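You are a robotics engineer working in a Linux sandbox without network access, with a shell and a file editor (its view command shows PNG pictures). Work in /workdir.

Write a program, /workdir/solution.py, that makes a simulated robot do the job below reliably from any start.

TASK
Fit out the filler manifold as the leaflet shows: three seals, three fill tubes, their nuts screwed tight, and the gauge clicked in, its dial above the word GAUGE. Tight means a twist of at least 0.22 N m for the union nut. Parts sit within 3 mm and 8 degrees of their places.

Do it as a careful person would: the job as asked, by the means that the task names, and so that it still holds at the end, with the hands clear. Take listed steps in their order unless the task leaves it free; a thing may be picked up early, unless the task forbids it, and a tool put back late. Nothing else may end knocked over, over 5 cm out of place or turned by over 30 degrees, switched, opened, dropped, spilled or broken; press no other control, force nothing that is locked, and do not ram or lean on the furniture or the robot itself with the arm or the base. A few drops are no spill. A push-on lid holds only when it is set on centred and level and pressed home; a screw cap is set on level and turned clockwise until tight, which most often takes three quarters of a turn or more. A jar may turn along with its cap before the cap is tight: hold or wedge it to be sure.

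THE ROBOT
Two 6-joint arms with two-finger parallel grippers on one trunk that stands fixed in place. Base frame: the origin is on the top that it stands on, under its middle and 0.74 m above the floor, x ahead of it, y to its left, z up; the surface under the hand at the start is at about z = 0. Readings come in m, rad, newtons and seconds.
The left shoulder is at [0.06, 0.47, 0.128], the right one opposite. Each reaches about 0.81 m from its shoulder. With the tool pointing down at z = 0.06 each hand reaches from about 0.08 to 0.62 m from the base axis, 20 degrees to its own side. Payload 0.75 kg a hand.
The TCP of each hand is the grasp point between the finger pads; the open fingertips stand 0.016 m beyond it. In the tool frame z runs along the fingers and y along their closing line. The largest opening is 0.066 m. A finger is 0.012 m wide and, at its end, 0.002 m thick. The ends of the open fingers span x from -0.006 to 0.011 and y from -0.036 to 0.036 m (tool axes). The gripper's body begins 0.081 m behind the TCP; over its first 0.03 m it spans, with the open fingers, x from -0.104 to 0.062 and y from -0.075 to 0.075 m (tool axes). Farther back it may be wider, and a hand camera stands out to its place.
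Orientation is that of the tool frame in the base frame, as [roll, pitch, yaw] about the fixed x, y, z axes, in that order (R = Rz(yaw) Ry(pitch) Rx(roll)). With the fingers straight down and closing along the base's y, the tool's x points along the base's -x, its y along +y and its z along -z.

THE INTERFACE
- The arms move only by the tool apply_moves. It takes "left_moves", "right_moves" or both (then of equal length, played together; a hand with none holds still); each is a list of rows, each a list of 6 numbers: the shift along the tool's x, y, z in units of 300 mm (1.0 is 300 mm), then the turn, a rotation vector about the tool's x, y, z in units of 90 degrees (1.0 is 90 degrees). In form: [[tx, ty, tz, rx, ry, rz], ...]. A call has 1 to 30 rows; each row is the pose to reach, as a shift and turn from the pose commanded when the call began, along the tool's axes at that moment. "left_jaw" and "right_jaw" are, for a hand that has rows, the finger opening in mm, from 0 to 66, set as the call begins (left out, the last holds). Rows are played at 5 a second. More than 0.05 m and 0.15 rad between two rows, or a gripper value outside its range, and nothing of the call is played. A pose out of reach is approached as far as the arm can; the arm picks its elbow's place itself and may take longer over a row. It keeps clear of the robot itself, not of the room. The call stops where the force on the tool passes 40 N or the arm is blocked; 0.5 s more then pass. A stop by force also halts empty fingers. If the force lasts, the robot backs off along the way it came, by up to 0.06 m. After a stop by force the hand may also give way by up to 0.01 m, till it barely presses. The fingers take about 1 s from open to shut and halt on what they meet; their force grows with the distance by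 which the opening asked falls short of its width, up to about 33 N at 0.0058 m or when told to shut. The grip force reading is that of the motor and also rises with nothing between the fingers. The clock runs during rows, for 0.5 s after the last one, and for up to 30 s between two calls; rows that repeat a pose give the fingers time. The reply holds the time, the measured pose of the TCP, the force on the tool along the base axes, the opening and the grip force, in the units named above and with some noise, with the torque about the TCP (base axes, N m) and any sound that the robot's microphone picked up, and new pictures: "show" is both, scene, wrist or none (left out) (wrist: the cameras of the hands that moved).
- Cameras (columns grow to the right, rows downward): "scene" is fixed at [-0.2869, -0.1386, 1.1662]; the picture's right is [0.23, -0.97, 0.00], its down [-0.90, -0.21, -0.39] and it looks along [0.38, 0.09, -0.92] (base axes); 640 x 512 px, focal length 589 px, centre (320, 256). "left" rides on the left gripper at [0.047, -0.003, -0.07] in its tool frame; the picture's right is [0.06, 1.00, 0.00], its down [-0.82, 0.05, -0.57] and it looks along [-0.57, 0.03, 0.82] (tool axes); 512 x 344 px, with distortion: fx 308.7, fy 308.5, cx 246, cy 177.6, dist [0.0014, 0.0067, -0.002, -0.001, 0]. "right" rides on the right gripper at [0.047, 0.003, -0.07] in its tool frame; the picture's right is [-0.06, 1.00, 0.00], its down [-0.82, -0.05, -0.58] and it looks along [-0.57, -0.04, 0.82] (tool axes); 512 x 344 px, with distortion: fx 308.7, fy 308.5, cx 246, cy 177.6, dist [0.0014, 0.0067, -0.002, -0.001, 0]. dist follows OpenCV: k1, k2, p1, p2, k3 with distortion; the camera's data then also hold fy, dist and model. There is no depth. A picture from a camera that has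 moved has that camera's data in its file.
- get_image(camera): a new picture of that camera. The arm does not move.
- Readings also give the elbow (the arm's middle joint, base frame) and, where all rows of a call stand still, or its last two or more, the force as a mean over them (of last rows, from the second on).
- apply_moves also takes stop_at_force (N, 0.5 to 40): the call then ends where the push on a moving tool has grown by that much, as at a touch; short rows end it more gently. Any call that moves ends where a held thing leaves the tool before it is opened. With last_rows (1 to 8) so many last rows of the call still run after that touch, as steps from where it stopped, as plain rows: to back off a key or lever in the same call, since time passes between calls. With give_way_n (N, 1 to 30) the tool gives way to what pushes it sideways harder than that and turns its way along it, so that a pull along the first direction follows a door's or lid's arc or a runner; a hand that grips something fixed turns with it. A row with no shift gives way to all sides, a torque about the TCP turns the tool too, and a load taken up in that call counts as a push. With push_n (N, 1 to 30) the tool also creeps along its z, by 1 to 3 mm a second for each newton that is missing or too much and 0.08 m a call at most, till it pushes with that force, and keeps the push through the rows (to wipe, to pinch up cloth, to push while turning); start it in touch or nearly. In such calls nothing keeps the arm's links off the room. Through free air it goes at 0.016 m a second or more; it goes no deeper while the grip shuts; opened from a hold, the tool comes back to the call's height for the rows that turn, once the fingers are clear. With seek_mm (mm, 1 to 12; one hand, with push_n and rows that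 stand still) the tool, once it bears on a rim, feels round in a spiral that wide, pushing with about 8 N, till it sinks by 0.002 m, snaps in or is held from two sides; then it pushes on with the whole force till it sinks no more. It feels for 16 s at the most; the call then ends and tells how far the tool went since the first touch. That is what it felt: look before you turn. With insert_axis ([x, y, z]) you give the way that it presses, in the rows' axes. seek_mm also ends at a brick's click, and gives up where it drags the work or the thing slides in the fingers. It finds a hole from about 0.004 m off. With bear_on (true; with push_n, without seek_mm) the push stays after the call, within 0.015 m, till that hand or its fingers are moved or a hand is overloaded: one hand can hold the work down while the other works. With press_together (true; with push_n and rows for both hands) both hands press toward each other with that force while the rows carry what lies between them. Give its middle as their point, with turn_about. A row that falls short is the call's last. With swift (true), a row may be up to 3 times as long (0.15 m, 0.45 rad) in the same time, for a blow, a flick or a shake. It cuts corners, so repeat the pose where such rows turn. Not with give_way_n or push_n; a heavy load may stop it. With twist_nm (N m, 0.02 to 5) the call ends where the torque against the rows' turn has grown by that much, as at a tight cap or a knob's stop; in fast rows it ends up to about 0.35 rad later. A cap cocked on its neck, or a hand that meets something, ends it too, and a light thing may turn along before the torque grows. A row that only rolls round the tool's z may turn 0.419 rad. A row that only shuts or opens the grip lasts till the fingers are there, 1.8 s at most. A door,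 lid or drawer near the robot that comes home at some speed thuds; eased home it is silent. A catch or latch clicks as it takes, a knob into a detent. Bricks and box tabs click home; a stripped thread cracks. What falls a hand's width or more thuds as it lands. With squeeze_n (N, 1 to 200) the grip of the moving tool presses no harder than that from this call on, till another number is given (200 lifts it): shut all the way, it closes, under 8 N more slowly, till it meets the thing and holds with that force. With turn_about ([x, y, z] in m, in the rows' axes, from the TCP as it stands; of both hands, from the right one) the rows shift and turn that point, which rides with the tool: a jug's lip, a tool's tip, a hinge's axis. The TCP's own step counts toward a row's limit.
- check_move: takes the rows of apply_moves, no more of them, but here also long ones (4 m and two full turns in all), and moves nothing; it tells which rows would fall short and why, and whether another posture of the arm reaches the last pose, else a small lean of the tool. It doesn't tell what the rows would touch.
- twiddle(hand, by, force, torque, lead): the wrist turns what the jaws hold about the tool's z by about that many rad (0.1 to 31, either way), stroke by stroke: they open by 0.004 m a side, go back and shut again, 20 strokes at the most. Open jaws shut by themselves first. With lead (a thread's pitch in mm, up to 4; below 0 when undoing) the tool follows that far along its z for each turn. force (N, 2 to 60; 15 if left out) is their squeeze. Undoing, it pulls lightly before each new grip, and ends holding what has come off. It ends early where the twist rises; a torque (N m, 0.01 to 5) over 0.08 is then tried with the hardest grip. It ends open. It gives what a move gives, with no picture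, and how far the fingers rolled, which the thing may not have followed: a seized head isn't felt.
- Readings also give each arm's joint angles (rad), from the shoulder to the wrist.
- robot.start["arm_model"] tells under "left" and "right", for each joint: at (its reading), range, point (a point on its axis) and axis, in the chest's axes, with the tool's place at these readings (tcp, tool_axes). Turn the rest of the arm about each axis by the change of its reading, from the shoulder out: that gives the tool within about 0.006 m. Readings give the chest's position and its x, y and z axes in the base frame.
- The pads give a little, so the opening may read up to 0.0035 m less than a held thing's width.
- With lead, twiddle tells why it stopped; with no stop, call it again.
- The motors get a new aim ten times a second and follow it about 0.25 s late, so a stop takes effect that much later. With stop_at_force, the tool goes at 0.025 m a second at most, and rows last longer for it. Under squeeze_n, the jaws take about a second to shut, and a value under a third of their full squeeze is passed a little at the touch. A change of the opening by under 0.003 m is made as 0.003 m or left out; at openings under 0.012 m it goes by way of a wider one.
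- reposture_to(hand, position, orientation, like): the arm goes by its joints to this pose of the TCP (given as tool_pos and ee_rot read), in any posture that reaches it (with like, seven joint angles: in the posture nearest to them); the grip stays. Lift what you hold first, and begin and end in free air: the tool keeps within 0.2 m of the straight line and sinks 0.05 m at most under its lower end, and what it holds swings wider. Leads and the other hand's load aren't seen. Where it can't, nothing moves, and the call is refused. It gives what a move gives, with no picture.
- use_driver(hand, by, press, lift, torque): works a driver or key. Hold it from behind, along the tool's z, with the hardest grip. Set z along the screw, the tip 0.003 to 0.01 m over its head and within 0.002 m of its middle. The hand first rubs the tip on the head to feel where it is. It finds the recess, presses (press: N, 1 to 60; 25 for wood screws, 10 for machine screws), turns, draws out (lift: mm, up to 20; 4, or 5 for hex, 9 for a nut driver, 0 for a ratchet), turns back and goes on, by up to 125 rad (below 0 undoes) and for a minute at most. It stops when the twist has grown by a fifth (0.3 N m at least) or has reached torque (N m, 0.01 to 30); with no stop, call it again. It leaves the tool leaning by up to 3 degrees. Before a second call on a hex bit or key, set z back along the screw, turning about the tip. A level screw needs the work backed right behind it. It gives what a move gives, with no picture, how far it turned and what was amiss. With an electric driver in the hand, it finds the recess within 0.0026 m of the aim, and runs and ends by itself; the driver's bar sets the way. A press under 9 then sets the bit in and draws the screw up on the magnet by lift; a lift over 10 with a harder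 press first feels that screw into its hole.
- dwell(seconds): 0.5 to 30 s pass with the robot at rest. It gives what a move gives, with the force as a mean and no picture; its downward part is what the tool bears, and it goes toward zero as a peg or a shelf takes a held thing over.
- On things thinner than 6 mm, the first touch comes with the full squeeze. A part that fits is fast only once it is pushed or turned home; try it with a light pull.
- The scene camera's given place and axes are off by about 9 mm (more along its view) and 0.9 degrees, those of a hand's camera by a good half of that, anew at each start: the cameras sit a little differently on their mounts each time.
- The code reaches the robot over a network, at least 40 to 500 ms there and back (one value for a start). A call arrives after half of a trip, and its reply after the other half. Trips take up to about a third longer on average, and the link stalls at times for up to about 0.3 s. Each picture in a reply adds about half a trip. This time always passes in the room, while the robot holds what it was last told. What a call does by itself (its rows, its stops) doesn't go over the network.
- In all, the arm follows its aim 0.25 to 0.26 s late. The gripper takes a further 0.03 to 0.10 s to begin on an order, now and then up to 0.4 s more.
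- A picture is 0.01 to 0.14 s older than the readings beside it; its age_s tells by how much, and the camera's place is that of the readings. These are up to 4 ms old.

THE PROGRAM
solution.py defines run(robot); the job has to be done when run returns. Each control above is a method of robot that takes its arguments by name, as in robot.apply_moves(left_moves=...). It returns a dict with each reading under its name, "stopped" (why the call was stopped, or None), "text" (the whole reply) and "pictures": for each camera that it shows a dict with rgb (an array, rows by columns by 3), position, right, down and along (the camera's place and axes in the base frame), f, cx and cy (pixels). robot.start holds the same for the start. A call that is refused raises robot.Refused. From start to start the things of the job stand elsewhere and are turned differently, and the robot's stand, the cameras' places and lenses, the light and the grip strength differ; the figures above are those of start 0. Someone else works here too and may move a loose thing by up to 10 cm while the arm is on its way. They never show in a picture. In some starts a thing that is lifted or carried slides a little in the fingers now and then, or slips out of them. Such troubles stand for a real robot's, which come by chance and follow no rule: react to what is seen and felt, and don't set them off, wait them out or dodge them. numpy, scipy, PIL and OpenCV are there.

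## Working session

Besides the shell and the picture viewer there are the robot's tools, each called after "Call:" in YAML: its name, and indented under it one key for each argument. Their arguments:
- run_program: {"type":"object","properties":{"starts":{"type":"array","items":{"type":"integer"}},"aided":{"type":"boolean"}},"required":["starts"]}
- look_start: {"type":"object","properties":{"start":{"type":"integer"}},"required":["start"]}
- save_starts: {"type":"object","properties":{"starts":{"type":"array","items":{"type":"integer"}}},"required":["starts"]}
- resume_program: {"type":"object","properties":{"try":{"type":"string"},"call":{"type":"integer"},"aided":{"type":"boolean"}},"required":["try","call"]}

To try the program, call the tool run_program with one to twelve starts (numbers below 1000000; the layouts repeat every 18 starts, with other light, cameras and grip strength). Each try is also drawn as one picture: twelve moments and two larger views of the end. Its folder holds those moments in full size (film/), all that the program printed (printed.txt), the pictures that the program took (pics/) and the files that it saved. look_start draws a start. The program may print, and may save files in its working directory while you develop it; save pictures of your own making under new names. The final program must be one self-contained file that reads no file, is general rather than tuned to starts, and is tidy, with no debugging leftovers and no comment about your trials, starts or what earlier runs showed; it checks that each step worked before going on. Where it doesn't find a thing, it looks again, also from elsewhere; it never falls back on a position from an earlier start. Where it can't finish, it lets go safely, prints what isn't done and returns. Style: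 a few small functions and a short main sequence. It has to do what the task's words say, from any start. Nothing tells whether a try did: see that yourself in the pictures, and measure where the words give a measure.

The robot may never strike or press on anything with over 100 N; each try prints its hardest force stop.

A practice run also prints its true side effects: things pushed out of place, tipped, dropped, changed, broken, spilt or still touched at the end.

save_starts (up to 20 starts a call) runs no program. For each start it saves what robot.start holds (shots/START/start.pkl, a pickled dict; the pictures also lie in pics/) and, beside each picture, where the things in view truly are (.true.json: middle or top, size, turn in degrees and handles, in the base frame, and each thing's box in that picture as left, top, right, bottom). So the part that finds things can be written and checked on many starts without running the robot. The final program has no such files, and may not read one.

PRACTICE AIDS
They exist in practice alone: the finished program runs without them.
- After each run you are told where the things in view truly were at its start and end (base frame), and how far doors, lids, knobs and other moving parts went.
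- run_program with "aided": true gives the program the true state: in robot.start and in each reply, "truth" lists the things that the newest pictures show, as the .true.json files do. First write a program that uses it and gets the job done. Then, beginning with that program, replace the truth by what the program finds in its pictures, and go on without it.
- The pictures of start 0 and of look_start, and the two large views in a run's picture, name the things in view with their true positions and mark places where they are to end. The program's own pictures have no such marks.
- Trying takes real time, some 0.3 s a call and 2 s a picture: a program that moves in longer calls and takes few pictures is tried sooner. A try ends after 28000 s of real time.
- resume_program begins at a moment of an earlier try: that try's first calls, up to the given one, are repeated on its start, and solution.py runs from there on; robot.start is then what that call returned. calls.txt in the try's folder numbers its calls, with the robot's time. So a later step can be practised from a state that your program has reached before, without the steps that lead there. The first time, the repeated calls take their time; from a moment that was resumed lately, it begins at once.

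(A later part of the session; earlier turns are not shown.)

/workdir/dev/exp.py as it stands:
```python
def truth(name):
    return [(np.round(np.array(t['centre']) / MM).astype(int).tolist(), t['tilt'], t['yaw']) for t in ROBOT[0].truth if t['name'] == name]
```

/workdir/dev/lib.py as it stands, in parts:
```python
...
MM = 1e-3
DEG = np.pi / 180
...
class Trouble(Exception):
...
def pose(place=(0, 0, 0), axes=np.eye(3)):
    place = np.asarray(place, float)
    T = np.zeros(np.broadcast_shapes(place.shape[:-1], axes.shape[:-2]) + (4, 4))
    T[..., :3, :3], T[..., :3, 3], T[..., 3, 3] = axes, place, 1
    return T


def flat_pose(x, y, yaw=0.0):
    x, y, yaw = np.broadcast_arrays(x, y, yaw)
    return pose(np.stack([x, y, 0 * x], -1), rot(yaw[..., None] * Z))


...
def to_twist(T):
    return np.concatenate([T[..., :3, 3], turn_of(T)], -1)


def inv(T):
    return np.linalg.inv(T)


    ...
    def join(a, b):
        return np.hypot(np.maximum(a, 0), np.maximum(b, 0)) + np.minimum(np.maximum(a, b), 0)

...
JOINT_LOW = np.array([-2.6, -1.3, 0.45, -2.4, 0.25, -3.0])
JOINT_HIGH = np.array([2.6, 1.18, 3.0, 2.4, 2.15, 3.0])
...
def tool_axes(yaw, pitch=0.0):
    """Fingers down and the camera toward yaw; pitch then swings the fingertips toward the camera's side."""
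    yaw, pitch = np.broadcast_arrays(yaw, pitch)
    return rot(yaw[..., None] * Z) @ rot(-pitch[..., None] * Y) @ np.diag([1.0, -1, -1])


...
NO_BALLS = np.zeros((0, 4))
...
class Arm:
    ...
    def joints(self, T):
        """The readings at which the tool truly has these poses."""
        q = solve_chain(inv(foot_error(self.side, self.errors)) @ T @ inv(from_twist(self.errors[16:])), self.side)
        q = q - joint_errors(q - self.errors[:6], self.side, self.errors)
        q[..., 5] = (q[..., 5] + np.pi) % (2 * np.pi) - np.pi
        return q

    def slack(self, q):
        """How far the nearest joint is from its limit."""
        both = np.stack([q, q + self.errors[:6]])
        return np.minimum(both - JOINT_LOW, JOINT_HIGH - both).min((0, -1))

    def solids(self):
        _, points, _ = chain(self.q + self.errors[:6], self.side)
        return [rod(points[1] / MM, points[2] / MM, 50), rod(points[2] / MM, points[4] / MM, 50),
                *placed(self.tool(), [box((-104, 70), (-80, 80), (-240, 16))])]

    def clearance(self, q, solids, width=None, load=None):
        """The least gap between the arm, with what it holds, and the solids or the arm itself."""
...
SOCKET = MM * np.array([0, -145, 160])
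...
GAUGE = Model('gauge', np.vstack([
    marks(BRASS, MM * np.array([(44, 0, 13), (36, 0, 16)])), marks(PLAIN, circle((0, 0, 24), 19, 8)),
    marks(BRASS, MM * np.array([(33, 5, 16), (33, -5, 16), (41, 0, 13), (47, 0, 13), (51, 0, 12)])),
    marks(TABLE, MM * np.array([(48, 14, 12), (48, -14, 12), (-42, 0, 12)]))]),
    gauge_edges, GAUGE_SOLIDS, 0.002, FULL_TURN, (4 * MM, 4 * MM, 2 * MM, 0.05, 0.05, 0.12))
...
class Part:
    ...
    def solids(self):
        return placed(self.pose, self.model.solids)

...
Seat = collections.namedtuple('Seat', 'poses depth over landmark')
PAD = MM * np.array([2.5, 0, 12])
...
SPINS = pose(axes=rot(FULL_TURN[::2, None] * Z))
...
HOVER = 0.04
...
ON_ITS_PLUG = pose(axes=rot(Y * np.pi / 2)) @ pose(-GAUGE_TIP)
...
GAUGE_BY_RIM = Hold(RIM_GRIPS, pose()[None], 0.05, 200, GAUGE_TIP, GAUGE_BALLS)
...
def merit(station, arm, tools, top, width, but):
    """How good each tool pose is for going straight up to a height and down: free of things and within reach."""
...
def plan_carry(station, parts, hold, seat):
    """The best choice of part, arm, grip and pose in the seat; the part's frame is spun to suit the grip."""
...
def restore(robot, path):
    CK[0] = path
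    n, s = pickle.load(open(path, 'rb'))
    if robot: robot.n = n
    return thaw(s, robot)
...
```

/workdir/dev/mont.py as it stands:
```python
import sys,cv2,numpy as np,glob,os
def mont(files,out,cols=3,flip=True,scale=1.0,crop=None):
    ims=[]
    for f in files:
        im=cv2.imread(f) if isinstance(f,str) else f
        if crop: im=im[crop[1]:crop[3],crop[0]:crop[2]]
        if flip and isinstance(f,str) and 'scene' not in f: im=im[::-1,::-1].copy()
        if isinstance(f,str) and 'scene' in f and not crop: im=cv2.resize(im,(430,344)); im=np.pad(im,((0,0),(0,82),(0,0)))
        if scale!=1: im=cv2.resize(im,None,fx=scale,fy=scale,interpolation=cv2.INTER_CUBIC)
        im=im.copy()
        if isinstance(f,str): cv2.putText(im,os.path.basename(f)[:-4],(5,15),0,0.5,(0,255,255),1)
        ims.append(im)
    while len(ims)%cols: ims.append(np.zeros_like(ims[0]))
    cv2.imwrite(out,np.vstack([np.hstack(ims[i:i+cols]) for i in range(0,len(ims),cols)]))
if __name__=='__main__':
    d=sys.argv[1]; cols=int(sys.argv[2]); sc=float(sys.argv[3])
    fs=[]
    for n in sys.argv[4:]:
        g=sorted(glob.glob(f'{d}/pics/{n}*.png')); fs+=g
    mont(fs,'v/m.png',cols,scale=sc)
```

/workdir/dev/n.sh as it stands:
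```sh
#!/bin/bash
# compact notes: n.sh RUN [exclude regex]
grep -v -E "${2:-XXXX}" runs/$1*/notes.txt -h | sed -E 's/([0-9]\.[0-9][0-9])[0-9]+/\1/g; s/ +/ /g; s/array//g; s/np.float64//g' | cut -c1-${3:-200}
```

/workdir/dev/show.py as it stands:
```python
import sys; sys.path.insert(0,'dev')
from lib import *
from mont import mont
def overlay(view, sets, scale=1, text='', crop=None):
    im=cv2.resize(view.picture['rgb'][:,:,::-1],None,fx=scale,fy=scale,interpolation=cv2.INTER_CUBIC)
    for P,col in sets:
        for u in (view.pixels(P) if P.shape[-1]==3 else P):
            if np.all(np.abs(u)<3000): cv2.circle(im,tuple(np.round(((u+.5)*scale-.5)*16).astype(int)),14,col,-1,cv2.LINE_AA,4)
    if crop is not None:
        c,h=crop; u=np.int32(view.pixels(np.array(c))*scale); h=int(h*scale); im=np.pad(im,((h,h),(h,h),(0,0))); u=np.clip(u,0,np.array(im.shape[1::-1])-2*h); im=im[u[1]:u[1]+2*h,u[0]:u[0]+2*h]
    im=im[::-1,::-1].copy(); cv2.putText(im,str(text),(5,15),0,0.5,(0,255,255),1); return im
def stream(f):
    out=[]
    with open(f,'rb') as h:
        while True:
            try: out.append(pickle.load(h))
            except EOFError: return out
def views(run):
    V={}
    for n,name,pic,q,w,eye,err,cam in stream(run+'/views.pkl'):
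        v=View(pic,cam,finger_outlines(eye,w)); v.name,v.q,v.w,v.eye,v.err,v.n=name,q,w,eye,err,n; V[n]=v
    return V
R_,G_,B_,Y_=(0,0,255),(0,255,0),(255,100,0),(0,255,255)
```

View /workdir/v/m.png

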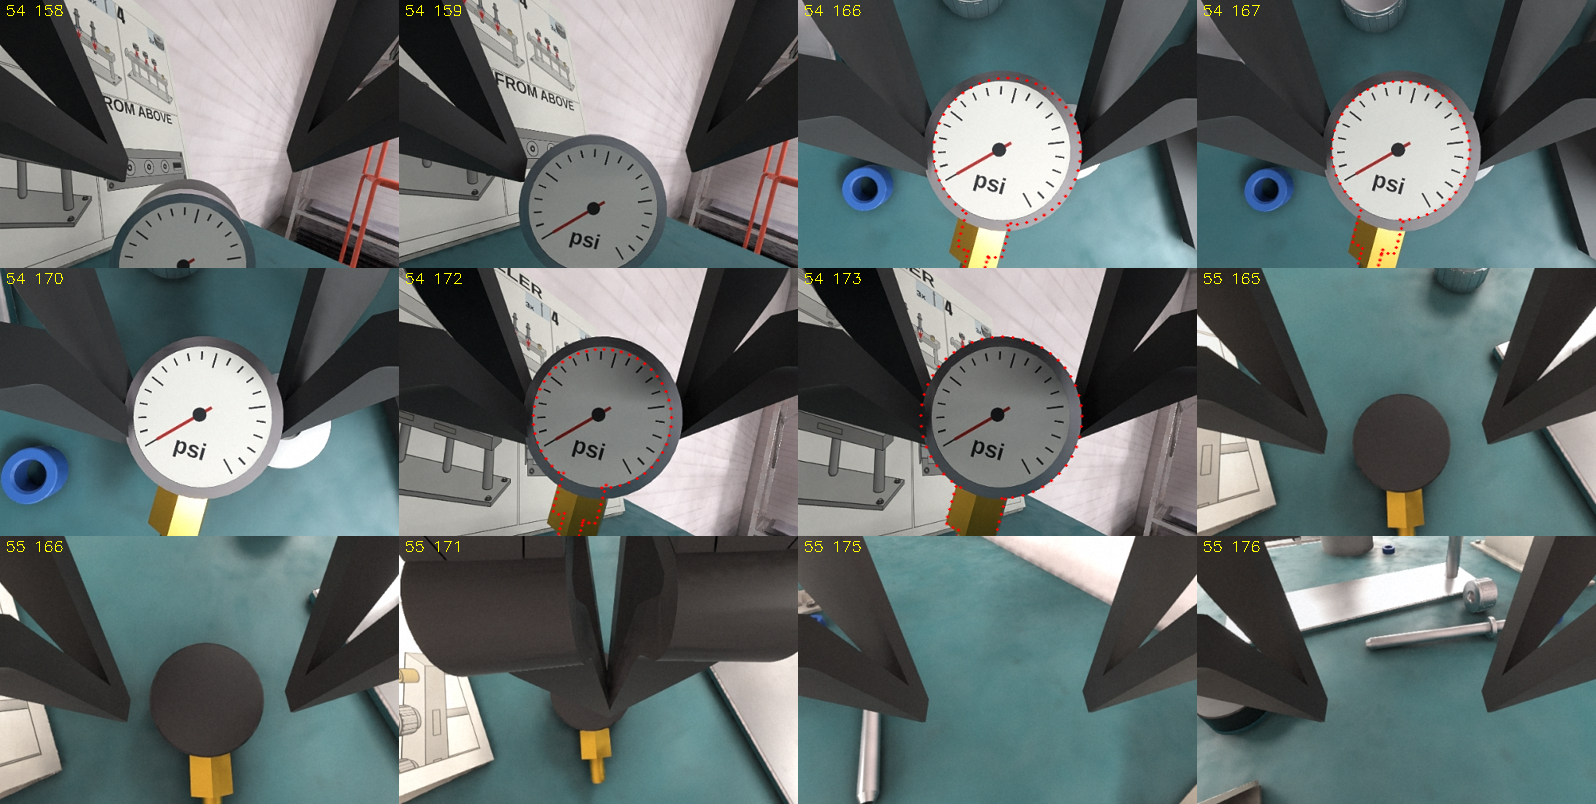

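```bash
cd /workdir && cat > /tmp/a.py <<'E'
import sys,glob; sys.path.insert(0,'dev')
from show import *
import lib; lib.note=lambda *a: print('   ',*a[2:6])
st=restore(None,'runs/035_start63/s13.ck'); g=[p for p in st.parts if p.model is GAUGE][0]; arm=st.right
P=st.stand @ pose(16.5 * MM * Z) @ SPINS[:18] @ ON_ITS_PLUG
sock=(st.manifold @ pose(SOCKET - 0.0135 * Z) @ ON_ITS_PLUG)
for pitch in (-46,-38,-30,-22,-12,0):
  for yaw in (90,-90):
    G=inv(ON_ITS_PLUG) @ pose(0.054 * Z, tool_axes(yaw * DEG, pitch * DEG)) @ pose(-PAD + 7 * MM * Z)
    q=arm.joints(P@G); c=arm.clearance(q,st.solids(arm,g,False)[1:],.04,NO_BALLS)
    print(pitch,yaw,' '.join('%3d'%(x*1e3) if s>.02 else ' j%d'%np.argmin(np.minimum(k-JOINT_LOW,JOINT_HIGH-k)) for x,s,k in zip(c,arm.slack(q),q)),'sock',merit(st,arm,(sock@G)[None],HOVER,.04,g).round(2))
for f in sorted(glob.glob('runs/032*/s13.ck')):
    st=restore(None,f); g=[p for p in st.parts if p.model is GAUGE][0]; g.pose=flat_pose(*to_twist(g.pose)[[0,1,5]])
    socket = Seat((st.manifold @ pose(SOCKET - 0.0135 * Z) @ ON_ITS_PLUG)[None], 0.0135, HOVER, None)
    print(f[5:16],end=''); plan_carry(st,[g],GAUGE_BY_RIM,socket) or print()
E
python3 /tmp/a.py
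```

```text
-46 90 -20 -31 -38 -37  j2  j0  j0  j1  j2  j2 -37 -38 -32 -22 -16 -16 -12  -7 sock [-inf]
-46 -90  -5  -1   0   2  j5  j5  j5  j5  j5  j5  j5   0  -1  -4  -7 -11 -16 -16 sock [-0.03]
-38 90 -21 -28 -31 -28 -25 -32  j1  j1 -32 -26 -27 -31 -29 -22 -15 -14 -12  -8 sock [-inf]
-38 -90  -6  -3   0   2   5  j5  j5  j5  j5  j5   3   0  -2  -6  -8 -12 -13 -15 sock [0.]
-30 90 -19 -23 -23 -18 -14 -25 -31 -32 -26 -15 -17 -22 -23 -20 -15 -14 -11  -9 sock [-inf]
-30 -90  -7  -4  -1   2   6  j5  j5  j5  j5  j5   2  -1  -4  -7  -9 -11 -13 -15 sock [0.]
-22 90 -16 -16 -13  -8  -9 -18 -23 -24 -19 -10  -8 -12 -16 -16 -15 -14 -11 -10 sock [-inf]
-22 -90  -8  -6  -3   0   4  j5  j5  j5  j5   4   0  -3  -6  -8 -10 -11 -13 -14 sock [0.]
-12 90 -13 -12  -9  -6  -2  -7 -11 -11  -8  -2  -6  -9 -12 -13 -14 -13 -12 -10 sock [-inf]
-12 -90 -10  -8  -5  -2   1   4  j5  j5  j5   1  -2  -5  -8  -9 -10 -12 -13 -14 sock [0.]
0 90 -12 -10  -7  -3   0   3   5   5   3   0  -3  -7 -10 -12 -13 -13 -12 -11 sock [-inf]
0 -90 -11 -10  -8  -6 -13 -15  j5  j5 -15 -14  -7  -8 -10 -11 -11 -12 -13 -13 sock [0.]
032_start54    -1.693979385367619 right pitch 29.999999999999996
032_start55
032_start56    -0.8564770966940525 right pitch -46.00000000000001
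032_start57
032_start58    -1.3121853962008168 right pitch 35.99999999999999
032_start59    -0.47121027662508463 right pitch 35.99999999999999
032_start60    -3.2888662277842275 right pitch 35.999999999999986
032_start61    -0.9241575738346312 right pitch 35.99999999999999
032_start62
032_start64    -2.1212577856521584 right pitch 24.000000000000004
032_start65
```

```bash
cd /workdir && for s in 58 62 54 56; do dev/n.sh 032_start$s 'sink|settle|drift|  down' 120 | sed -n '/===== the gauge/,/stood/p' | grep -v -E "=====|stood|stand|shut" | uniq | sed -E 's/ w 0.04 TRUE//' | head -12; done
```

```text
[541] plan gauge -0.22 right pitch 21.64 [1.54 0.07 2.28 0.05 1.18 0.12] [-0.2 0.35 2.12 0.63 1.72 -2.74]
[542] again gauge 0.98 0.89 [ -1.59 -0.02 1.22 -41.18 -83.82 -12.72]
[543] again gauge 0.98 0.79 [ -0.10 -0.24 -0.31 -18.38 -26.32 0.64]
[549] in hand [0.9] [-0.59 0.01 0.63 3.03 -5.06 2.38 ] (([-2.6, 0. , 0.6]), 4) 
[557] landed on the rim [0. 0. 0.]
[559] in hand [0.9] [ 0.00 -0.00 -0.08 2.67 -6.90 2.39] (([-2.4, -0.1, 0.3]), 4) 
[566] landed on the rim [0. 0. 0.]
[568] in hand [0.88] [-0.08 -0.01 -0.01 2.60 1.05 2.84] (([-2.3, 0.4, 1.1]), 3) 
[575] landed on the rim [1.78 1.29 0. ]
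[577] in hand [0.9] [ 0.01 -0.01 -0.19 2.40 0.53 3.03] (([-2.3, 0.4, 0. ]), 3) 
[584] landed on the rim [-2.2 0. 0. ]
[586] in hand [0.9] [ 0.03 -0.02 -0.12 2.59 7.59 2.50] (([-2.4, -0.1, -0.2]), 2) 
[520] plan gauge -1.44 right pitch 31.83 [ 0.53 -0.02 2.51 -0.48 1.09 -0.52] [-0.17 0.28 2.15 0.57 1.64 -2.37]
[521] again gauge 0.91 1.0 [ -3.08 -0.98 1.82 -16.10 34.06 20.26]
[522] again gauge 0.97 0.9 [ 1.28 0.33 -0.71 8.51 -65.60 -0.68]
[528] in hand [0.95] [ -0.35 -0.15 -0.29 1.55 -16.18 -1.51 ] (([-1.7, 0. , -0.1]), 3) 
[535] landed on the rim [0. 0. 0.]
[537] in hand [0.93] [-0.02 0.00 -0.02 1.49 -6.17 0.38] (([-1. , 0.5, -0.1]), 3) 
[548] down [-0.55 0.09 2.01]
[541] plan gauge -0.34 right pitch 12.42 [ 0.11 -0.00 2.35 -0.15 1.01 -0.53] [-0.38 0.42 2.24 0.85 1.75 -2.78]
[542] again gauge 0.87 0.83 [-0.22 -0.88 0.39 -7.94 28.35 2.02]
[543] again gauge 0.91 0.8 [ 0.05 0.01 -0.73 -2.23 -3.81 3.22]
[549] in hand [0.95] [ 0.34 0.01 0.37 1.45 -4.73 4.11] (([ 0.1, -0.9, -1.8]), 1) 
[559] down [-1.16 0.74 1.92 ]
[559] plan gauge -0.15 right pitch 22.08 [ 1.66 0.02 2.37 -0.59 0.64 -1.62] [-0.19 0.34 2.13 0.60 1.70 -2.74]
[561] again gauge 0.90 0.82 [ 3.93 0.94 2.98 26.78 -78.46 13.32]
[562] again gauge 0.96 0.83 [ -0.01 -0.41 -0.25 0.29 -15.56 0.62]
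[572] in hand [0.65, 0.84, 0.84] [ -1.28 -0.25 -1.25 28.12 -8.07 -58.36] (([-0.9, 1.5, 0.1]), 5) 
[573] in hand [0.81, 0.84, 0.81] [-0.10 0.03 0.09 8.07 -9.42 -1.11] (([-1. , 1.6, -0.7]), 2) 
[584] down [-0.34 0.23 1.73]
```

```bash
cd /workdir && wc -l src/*.py && ls dev | tr '\n' ' ' && cat dev/build.sh && cat dev/full.py && cat dev/hook.py
```

```text
  186 src/a_space.py
  205 src/b_arm.py
  240 src/c_vision.py
  239 src/d_models.py
  159 src/e_calib.py
  159 src/f_survey.py
  357 src/g_handle.py
  205 src/h_job.py
 1750 total
V.pkl V2.pkl base.py build.sh data.py e1.py e2.py e3.py e4.py err.py err2.py exp.py fing.py fing2.py fr.py full.py g1.py g2.py g3.py g4.py g5.py g6.py hook.py kin.py lib.py man.py man2.py mont.py n.sh names.py ov.py p1.py p2.py p3.py p4.py p5.py p6.py p7.py p8.py p9.py ph.py plot.py recal.py show.py stiff.py sub.py sv.py t1.py t10.py t11.py t12.py t13.py t14.py t15.py t2.py t3.py t4.py t5.py t6.py t7.py t8.py t9.py toss.py tr.sh tri.py u1.py u2.py u3.py u4.py u5.py vis.py world.py x1.py x2.py x3.py x4.py x5.py x6.py x7.py x8.py y1.py y10.py y2.py y3.py y4.py y5.py y6.py y7.py y8.py y9.py z1.py z2.py z3.py z4.py z5.py z6.py z7.py #!/bin/bash
# build.sh NAME [RUN STEP]
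cd /workdir; cat src/*.py dev/hook.py > dev/lib.py; cat dev/lib.py dev/exp.py dev/$1.py > solution.py
if [ -n "$2" ]; then echo "RESUME = ('../$2/s$3.ck', $3)" >> solution.py; grep -h "CHECKPOINT s$3\$" runs/$2/notes.txt; else echo "RESUME = None" >> solution.py; fi
python3 -m py_compile solution.py && wc -l solution.py
python3 dev/names.py
@harness
def run(robot):
    station, first = Station(robot), 0
    if RESUME:
        station, first = restore(robot, RESUME[0]), RESUME[1]
    for k, (name, step, *details) in list(enumerate(STEPS))[first:]:
        note('=====', name)
        try:
            attempt(station, step, *details)
        except Trouble as trouble:
            print('Not done:', name, trouble)
            break
        checkpoint(station, 's%d' % (k + 1))
    for arm in station.arms:
        station.take_turn(arm)
# ---- development harness
import pickle, sys, time, os, traceback
np.set_printoptions(precision=3, suppress=True, linewidth=200)
_log = open('notes.txt', 'w') if __name__ != 'lib' else sys.stdout
ROBOT = [None]
def note(*a):
    a = [round(float(x), 4) if isinstance(x, (float, np.floating)) else x for x in a]
    print('[%s]' % (ROBOT[0].n if ROBOT[0] else ''), *a, file=_log, flush=True)
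class Proxy:
    def __init__(s, robot, n=0):
        s.robot, s.n, s.start, s.Refused = robot, n, robot.start, robot.Refused
    def __getattr__(s, name):
        if name.startswith('__'): raise AttributeError(name)
        def call(**kw):
            r = getattr(s.robot, name)(**kw); s.n += 1
            if r.get('truth'): s.truth = r['truth']
            extra = [l for l in r['text'].split('\n') if not l.startswith(('t:', 'left', 'right', 'chest', 'stops so far'))]
            if extra or r['stopped']: note(name, 'TEXT', extra, r['stopped'])
            with open('calls.pkl', 'ab') as f: pickle.dump((s.n, name, kw, r), f)
            return r
        return call
VIEWS = []
_view = Arm.view
def _logged_view(self):
    v = _view(self)
    with open('views.pkl', 'ab') as f: pickle.dump((ROBOT[0].n, self.name, v.picture, self.q, self.width, self.eye, self.errors, v.camera), f)
    return v
Arm.view = _logged_view
def freeze(x):
    if isinstance(x, Model): return {'__model': x.name}
    if isinstance(x, Seat): return {'__seat': freeze(list(x))}
    if callable(x): return {'__edges': [manifold_edges, RACK.edges, STAND.edges, seal_top_edges].index(x)}
    if isinstance(x, (list, tuple)): return type(x)(freeze(y) for y in x)
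    if type(x).__name__ in ('Arm', 'Station', 'Part'): return {'__cls': type(x).__name__, **{k: freeze(v) for k, v in vars(x).items() if k not in ('robot', 'reply', 'left', 'right', 'busy')}}
    return x
def thaw(x, robot):
    if isinstance(x, dict) and '__model' in x: return [m for m in (SEAL, NUT, TUBE, GAUGE) if m.name == x['__model']][0]
    if isinstance(x, dict) and '__seat' in x: return Seat(*thaw(x['__seat'], robot))
    if isinstance(x, dict) and '__edges' in x: return [manifold_edges, RACK.edges, STAND.edges, seal_top_edges][x['__edges']]
    if isinstance(x, (list, tuple)): return type(x)(thaw(y, robot) for y in x)
    if isinstance(x, dict) and '__cls' in x:
        o = object.__new__(globals()[x['__cls']]); vars(o).update({k: thaw(v, robot) for k, v in x.items() if k != '__cls'})
        if x['__cls'] == 'Arm': o.robot = robot; o.reply = robot.start if robot else None; vars(o).pop('lag', 0); o.heard = ''; '011' in CK[0] and o.forget_aim()
        if x['__cls'] == 'Station': o.left, o.right = o.arms; vars(o).setdefault('lost', None); vars(o).setdefault('mishaps', []); o.busy = o.left
        if x['__cls'] == 'Part': vars(o).setdefault('seat', None); vars(o).setdefault('turned', 0); vars(o).setdefault('doubtful', False)
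        return o
    return x
def checkpoint(station, name):
    pickle.dump((ROBOT[0].n, freeze(station)), open(name + '.ck', 'wb')); note('CHECKPOINT', name)
CK = ['']
def restore(robot, path):
    CK[0] = path
    n, s = pickle.load(open(path, 'rb'))
    if robot: robot.n = n
    return thaw(s, robot)
def harness(main):
    def run(robot):
        ROBOT[0] = robot = Proxy(robot); t = time.time()
        try: main(robot)
        except Exception: note(traceback.format_exc()); print(traceback.format_exc()[-160:])
        note('real', time.time() - t, 'cpu', time.process_time())
    return run

TRUE_NAME = {'seal': 'tube seal', 'nut': 'union nut', 'tube': 'fill tube', 'gauge': 'pressure gauge'}
CENTRE = {'seal': (0, 0, .005), 'nut': (0, 0, .012), 'tube': (0, 0, .0825), 'gauge': (.0145, 0, .012)}
OFFSET = [np.zeros(3)]
def nearest_truth(model, T):
    c = apply(T, np.array([CENTRE[model.name]]))[0]
    ts = [t for t in getattr(ROBOT[0], 'truth', []) if t['name'] == TRUE_NAME[model.name]]
    return (min(ts, key=lambda t: norm(t['centre'] - c)), c) if ts else (None, c)
_look_again = look_again
def look_again(station, part, hold, view):
    moved = _look_again(station, part, hold, view)
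    t, c = nearest_truth(part.model, part.pose)
    if t: OFFSET[0] = c - t['centre']
    return moved
def true_in_hand(arm, part, held):
    t, c = nearest_truth(part.model, arm.tool() @ held)
    return t and ((arm.tool()[:3, :3].T @ (t['centre'] + OFFSET[0] - c) / MM).round(1), t['tilt'])
def keep(arm, part, held):
    with open('held.pkl', 'ab') as f: pickle.dump((ROBOT[0].n, part.model.name, held), f)
    return ''
def true_of(part):
    t, c = nearest_truth(part.model, part.pose)
    return t and (t['centre'], t['tilt'], t['yaw'])
```

```bash
cd /workdir && cat src/h_job.py
```

```text
# ---------------------------------------------------------------- the job

# The union nut's thread is three turns long; the torque that counts as tight allows for the friction in its reading.
THREAD = 6 * np.pi
TIGHT = 0.42
NUT_OPENING = 0.054


def spare(station, model, place):
    """The part of a kind that is at the place already, or else all that are not fitted yet; lost ones are searched for."""
    def known():
        return [part for part in station.parts if part.model is model and not part.fitted]

    find_loose_parts(station, count=4 if known() else 16)
    if not known():
        raise Trouble(f'no {model.name} was found')
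    place = apply(station.manifold, place[None])[0]
    return [part for part in known() if part.seat and norm((part.middle() - place)[:2]) < 0.02] or known()


def port_seat(station, port, height, depth, over):
    return Seat(station.manifold @ pose(port + height * Z) @ SPINS, depth, over, (manifold_edges, station.manifold))


def seal_is_seated(station, arm, seal):
    """Measures the seal on its port from two sides."""
    views, goal = [arm.view()], seal.pose
    options = viewpoints(arm, station.solids(arm), [goal[:3, 3]], [0.14], FULL_TURN[::3], np.array([-15, 0, 15, 30]) * DEG, 0.015)
    across = np.abs(arm.tool(options)[:, :3, 1] @ arm.tool()[:3, 1])
    if len(options):
        views.append(station.look(arm, options[np.argmin(3 * across + norm(options - arm.q))]))
    for view in views:
        view.camera = pose(-drift(station, [view], seal.seat)) @ view.camera
    seal.pose, share, _ = fit_edges([(view, seal_top_edges) for view in views], goal, [3 * MM] * 3 + [0.15, 0.15, 1e-4], (10, 6, 4, 2.5), pose(5 * MM * Z))
    off = to_twist(pose(-5 * MM * Z) @ inv(goal) @ seal.pose @ pose(5 * MM * Z))
    note('seated?', share, off / MM, true_of(seal))
    return share > 0.5 and norm(off[:2]) < 2.2 * MM and off[2] < 1.7 * MM and norm(off[3:5]) < 6.5 * DEG


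def fit_seal(station, port):
    seat = port_seat(station, port, -2 * MM, 0, 0.022)
    seal, arm = bring(station, spare(station, SEAL, port), SEAL_HOLD, seat)
    seal.fitted = seal_is_seated(station, arm, seal)
    if not seal.fitted:
        seal.pose = pose(seal.pose[:3, 3])
        raise Trouble('the seal did not sit in its recess')


def fit_tube(station, port):
    seat = port_seat(station, port, -0.1265, 0.1345, 0.147)._replace(landmark=(seal_top_edges, station.manifold @ pose(port - 2 * MM * Z)))
    tube, arm = bring(station, spare(station, TUBE, port), TUBE_HOLD, seat)
    T, share = fit_part([arm.view()], TUBE, tube.pose, [2 * MM] * 3 + [1e-4] * 3)
    note('tube home?', share, to_twist(inv(tube.pose) @ T) / MM, true_of(tube))
    tube.fitted = share > 0.45 and T[2, 3] - tube.pose[2, 3] < 1.5 * MM
    if not tube.fitted:
        raise Trouble('the tube is not down on its seal')


def fit_nut(station, port):
    nut, arm = bring(station, spare(station, NUT, port), NUT_HOLD, port_seat(station, port, -1 * MM, 0.02, 0.055))
    nut.fitted = True


def twist(arm, by):
    """Rolls the wrist clockwise, seen from above; gives the torque that it then holds."""
    rows = int(abs(by) / 0.38) + 1
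    arm.send(arm.aim + np.outer(np.r_[np.arange(1, rows + 1) / rows, 1], [0, 0, 0, 0, 0, -arm.side * by]))
    return abs(arm.reply[arm.name + '_wrist_torque'][2])


def stroke(arm, grip, squeeze, stride, most, limit):
    """Grips the nut and turns it in strides, up to an angle or a torque; gives both, with open jaws."""
    arm.settle(grip, PAD * Z, 0.8 * MM, 5)
    arm.hold(7, jaw=0, squeeze_n=squeeze)
    if not holds(arm, NUT_HOLD):
        raise Trouble('the fingers missed the nut')
    arm.nudge(raised(arm.tool(), -MM), PAD * Z, push=2)
    first, torque, log = arm.q[5], 0, []
    for _ in range(count := int(most / stride) + 1):
        torque = twist(arm, most / count / (1 if torque < 0.2 else 2))
        log.append((torque, round(float(norm(arm.miss(grip, PAD * Z)[:2])) / MM, 1)))
        if torque >= limit:
            break
    arm.send(np.r_[arm.aim[:5], arm.q[5]][None])
    arm.hold(4, jaw=NUT_OPENING)
    note('stroke', abs(arm.q[5] - first), log)
    return abs(arm.q[5] - first), torque


def free_roll(station, arm, nut):
    """The longest clockwise roll round the nut that is free: how good it is, its first grip and its angle."""
    tools = nut.pose @ SPINS @ low_grip(0, 4 * MM, pad=PAD * [0.3, 0, 1])
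    rolls, merits = arm.side * arm.joints(tools)[:, 5], merit(station, arm, tools, HOVER, NUT_OPENING, nut)
    runs = itertools.groupby(np.argsort(-rolls), lambda i: np.isfinite(merits[i]) and abs(rolls[i]) < 2.7)
    run = max((list(run) for free, run in runs if free), key=len, default=[0])
    return np.median(merits[run]) + len(run) / 10, tools[run[0]], rolls[run[0]] - rolls[run[-1]]


def tighten_nut(station, port):
    """Runs the nut down most of its thread with a light grip, then on in small steps with a firm one until it is tight."""
    nut = min((part for part in station.parts if part.model is NUT), key=lambda part: norm(part.pose[:3, 3] - apply(station.manifold, port[None])))
    arm = max(station.arms, key=lambda arm: free_roll(station, arm, nut)[0])
    _, grip, roll = free_roll(station, arm, nut)
    note('roll', arm.name, roll)
    if roll < 1:
        raise Trouble('no hand has room to turn the nut')
    station.take_turn(arm)
    view = station.look(arm, arm.joints(raised(grip, HOVER)), jaw=NUT_OPENING)
    grip = pose(drift(station, [view], nut.seat)) @ grip
    arm.glide(raised(grip, 0.008))
    torque = 0
    for _ in range(int(1.5 * THREAD / roll) + 4):
        free = 0.93 * THREAD - nut.turned
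        firm = free < 0.3 or torque >= 0.2
        manner = (200, 0.08, min(roll, 2.6), TIGHT) if firm else (18, 1.3, min(roll, free), 0.2)
        turn, torque = stroke(arm, raised(grip, -6 * MM * min(nut.turned / THREAD, 1)), *manner)
        nut.turned += turn
        if firm and torque >= TIGHT:
            break
        for _ in range(2):
            twist(arm, -turn / 2)
    else:
        raise Trouble('the nut did not get tight')
    note('tight', nut.turned / 2 / np.pi, torque)
    arm.glide(raised(arm.tool(), HOVER + 0.01), rest=2, show='wrist')
    arm.view()


def click_in(arm, put):
    """Presses the plug home, harder each time; without a sound of the catch, a light pull has to show that it holds."""
    for force in (8, 13, 18, 23, 28, 0):
        if 'snap' in arm.heard or 'click' in arm.heard:
            return arm.nudge(arm.tool(), PAD, push=0)
        arm.nudge(raised(put, arm.miss(put, PAD)[2]), PAD, push=force, rest=3)
        note('press', force, arm.miss(put, PAD) / MM, arm.reply[arm.name + '_ft_force'])
    low = arm.tool()
    for _ in range(2):
        arm.nudge(raised(arm.tool(), 2.5 * MM), PAD, push=0)
    if arm.miss(low, PAD)[2] > 2 * MM or arm.miss(put, PAD)[2] > 3 * MM:
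        raise Trouble('the gauge did not click in')


def stand_seat(station, gauge, socket):
    """Looks at the stand from close by; gives the gauge's poses in it from which it can be taken on to the socket."""
    arm = station.right
    options = viewpoints(arm, station.solids(arm), [station.stand[:3, 3]], (0.2, 0.25), FULL_TURN[::6], np.array([0, 15, 30]) * DEG)
    station.take_turn(arm)
    view = station.look(arm, options[np.argmin(norm(options - arm.q))], jaw=OPEN)
    T, share, _ = fit_edges([(view, STAND.edges)], station.stand, [3 * MM, 3 * MM, MM, 1e-3, 1e-3, 0.05], wide=True)
    note('stand', share, to_twist(inv(station.stand) @ T) / MM)
    station.stand = T if share > 0.5 else station.stand
    poses = good_sources(station, gauge, GAUGE_BY_FACES, station.stand @ pose(16.5 * MM * Z) @ SPINS @ ON_ITS_PLUG, socket)
    if not len(poses):
        raise Trouble('no arm can bring the gauge from its stand to the socket')
    return Seat(poses, 0.015, HOVER, (STAND.edges, station.stand))


def fit_gauge(station):
    """Stands the gauge up in its stand, takes it again from above and clicks it in with its dial to the front."""
    socket = Seat((station.manifold @ pose(SOCKET - 0.0135 * Z) @ ON_ITS_PLUG)[None], 0.0135, HOVER, (manifold_edges, station.manifold))
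    gauges = spare(station, GAUGE, SOCKET)
    if abs(gauges[0].pose[2, 2]) > 0.7:
        gauges = [bring(station, gauges, GAUGE_BY_RIM, stand_seat(station, gauges[0], socket))[0]]
        checkpoint(station, 'stood')
    elif plan_carry(station, gauges, GAUGE_BY_FACES, socket) is None:
        gauges = [bring(station, gauges, GAUGE_BY_FACES, stand_seat(station, gauges[0], socket))[0]]
    station.left.heard = station.right.heard = ''
    gauge, arm = carry(station, gauges, GAUGE_BY_FACES, socket, click_in)
    gauge.fitted = True


def back_off(station):
    """Frees the busy hand and lifts it clear."""
    arm = station.busy
    station.mishaps.append(arm.tool())
    arm.load = NO_BALLS
    with contextlib.suppress(Trouble):
        arm.hold(5, jaw=min(arm.width + GAP / 2, OPEN))
        arm.glide(raised(arm.tool(), 0.03 * (arm.tool()[2, 3] < 0.3)))


def attempt(station, step, *details):
    for tries_left in range(7, -1, -1):
        try:
            return step(station, *details)
        except Trouble as trouble:
            note('TROUBLE', step.__name__, trouble)
            back_off(station)
            if not tries_left:
                raise


def get_ready(station):
    for arm in station.arms:
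        calibrate(station, arm)
    survey(station)


STEPS = [('finding the manifold and the parts', get_ready),
         *[(f'the seal of head {k + 1}', fit_seal, PORTS[k]) for k in (0, 2, 1)],
         *[(f'the tube of head {k + 1}', fit_tube, PORTS[k]) for k in (2, 1, 0)],
         *[(f'{what} the nut of head {k + 1}', step, PORTS[k]) for k in (0, 2, 1) for what, step in (('setting', fit_nut), ('tightening', tighten_nut))],
         ('the gauge', fit_gauge)]
```

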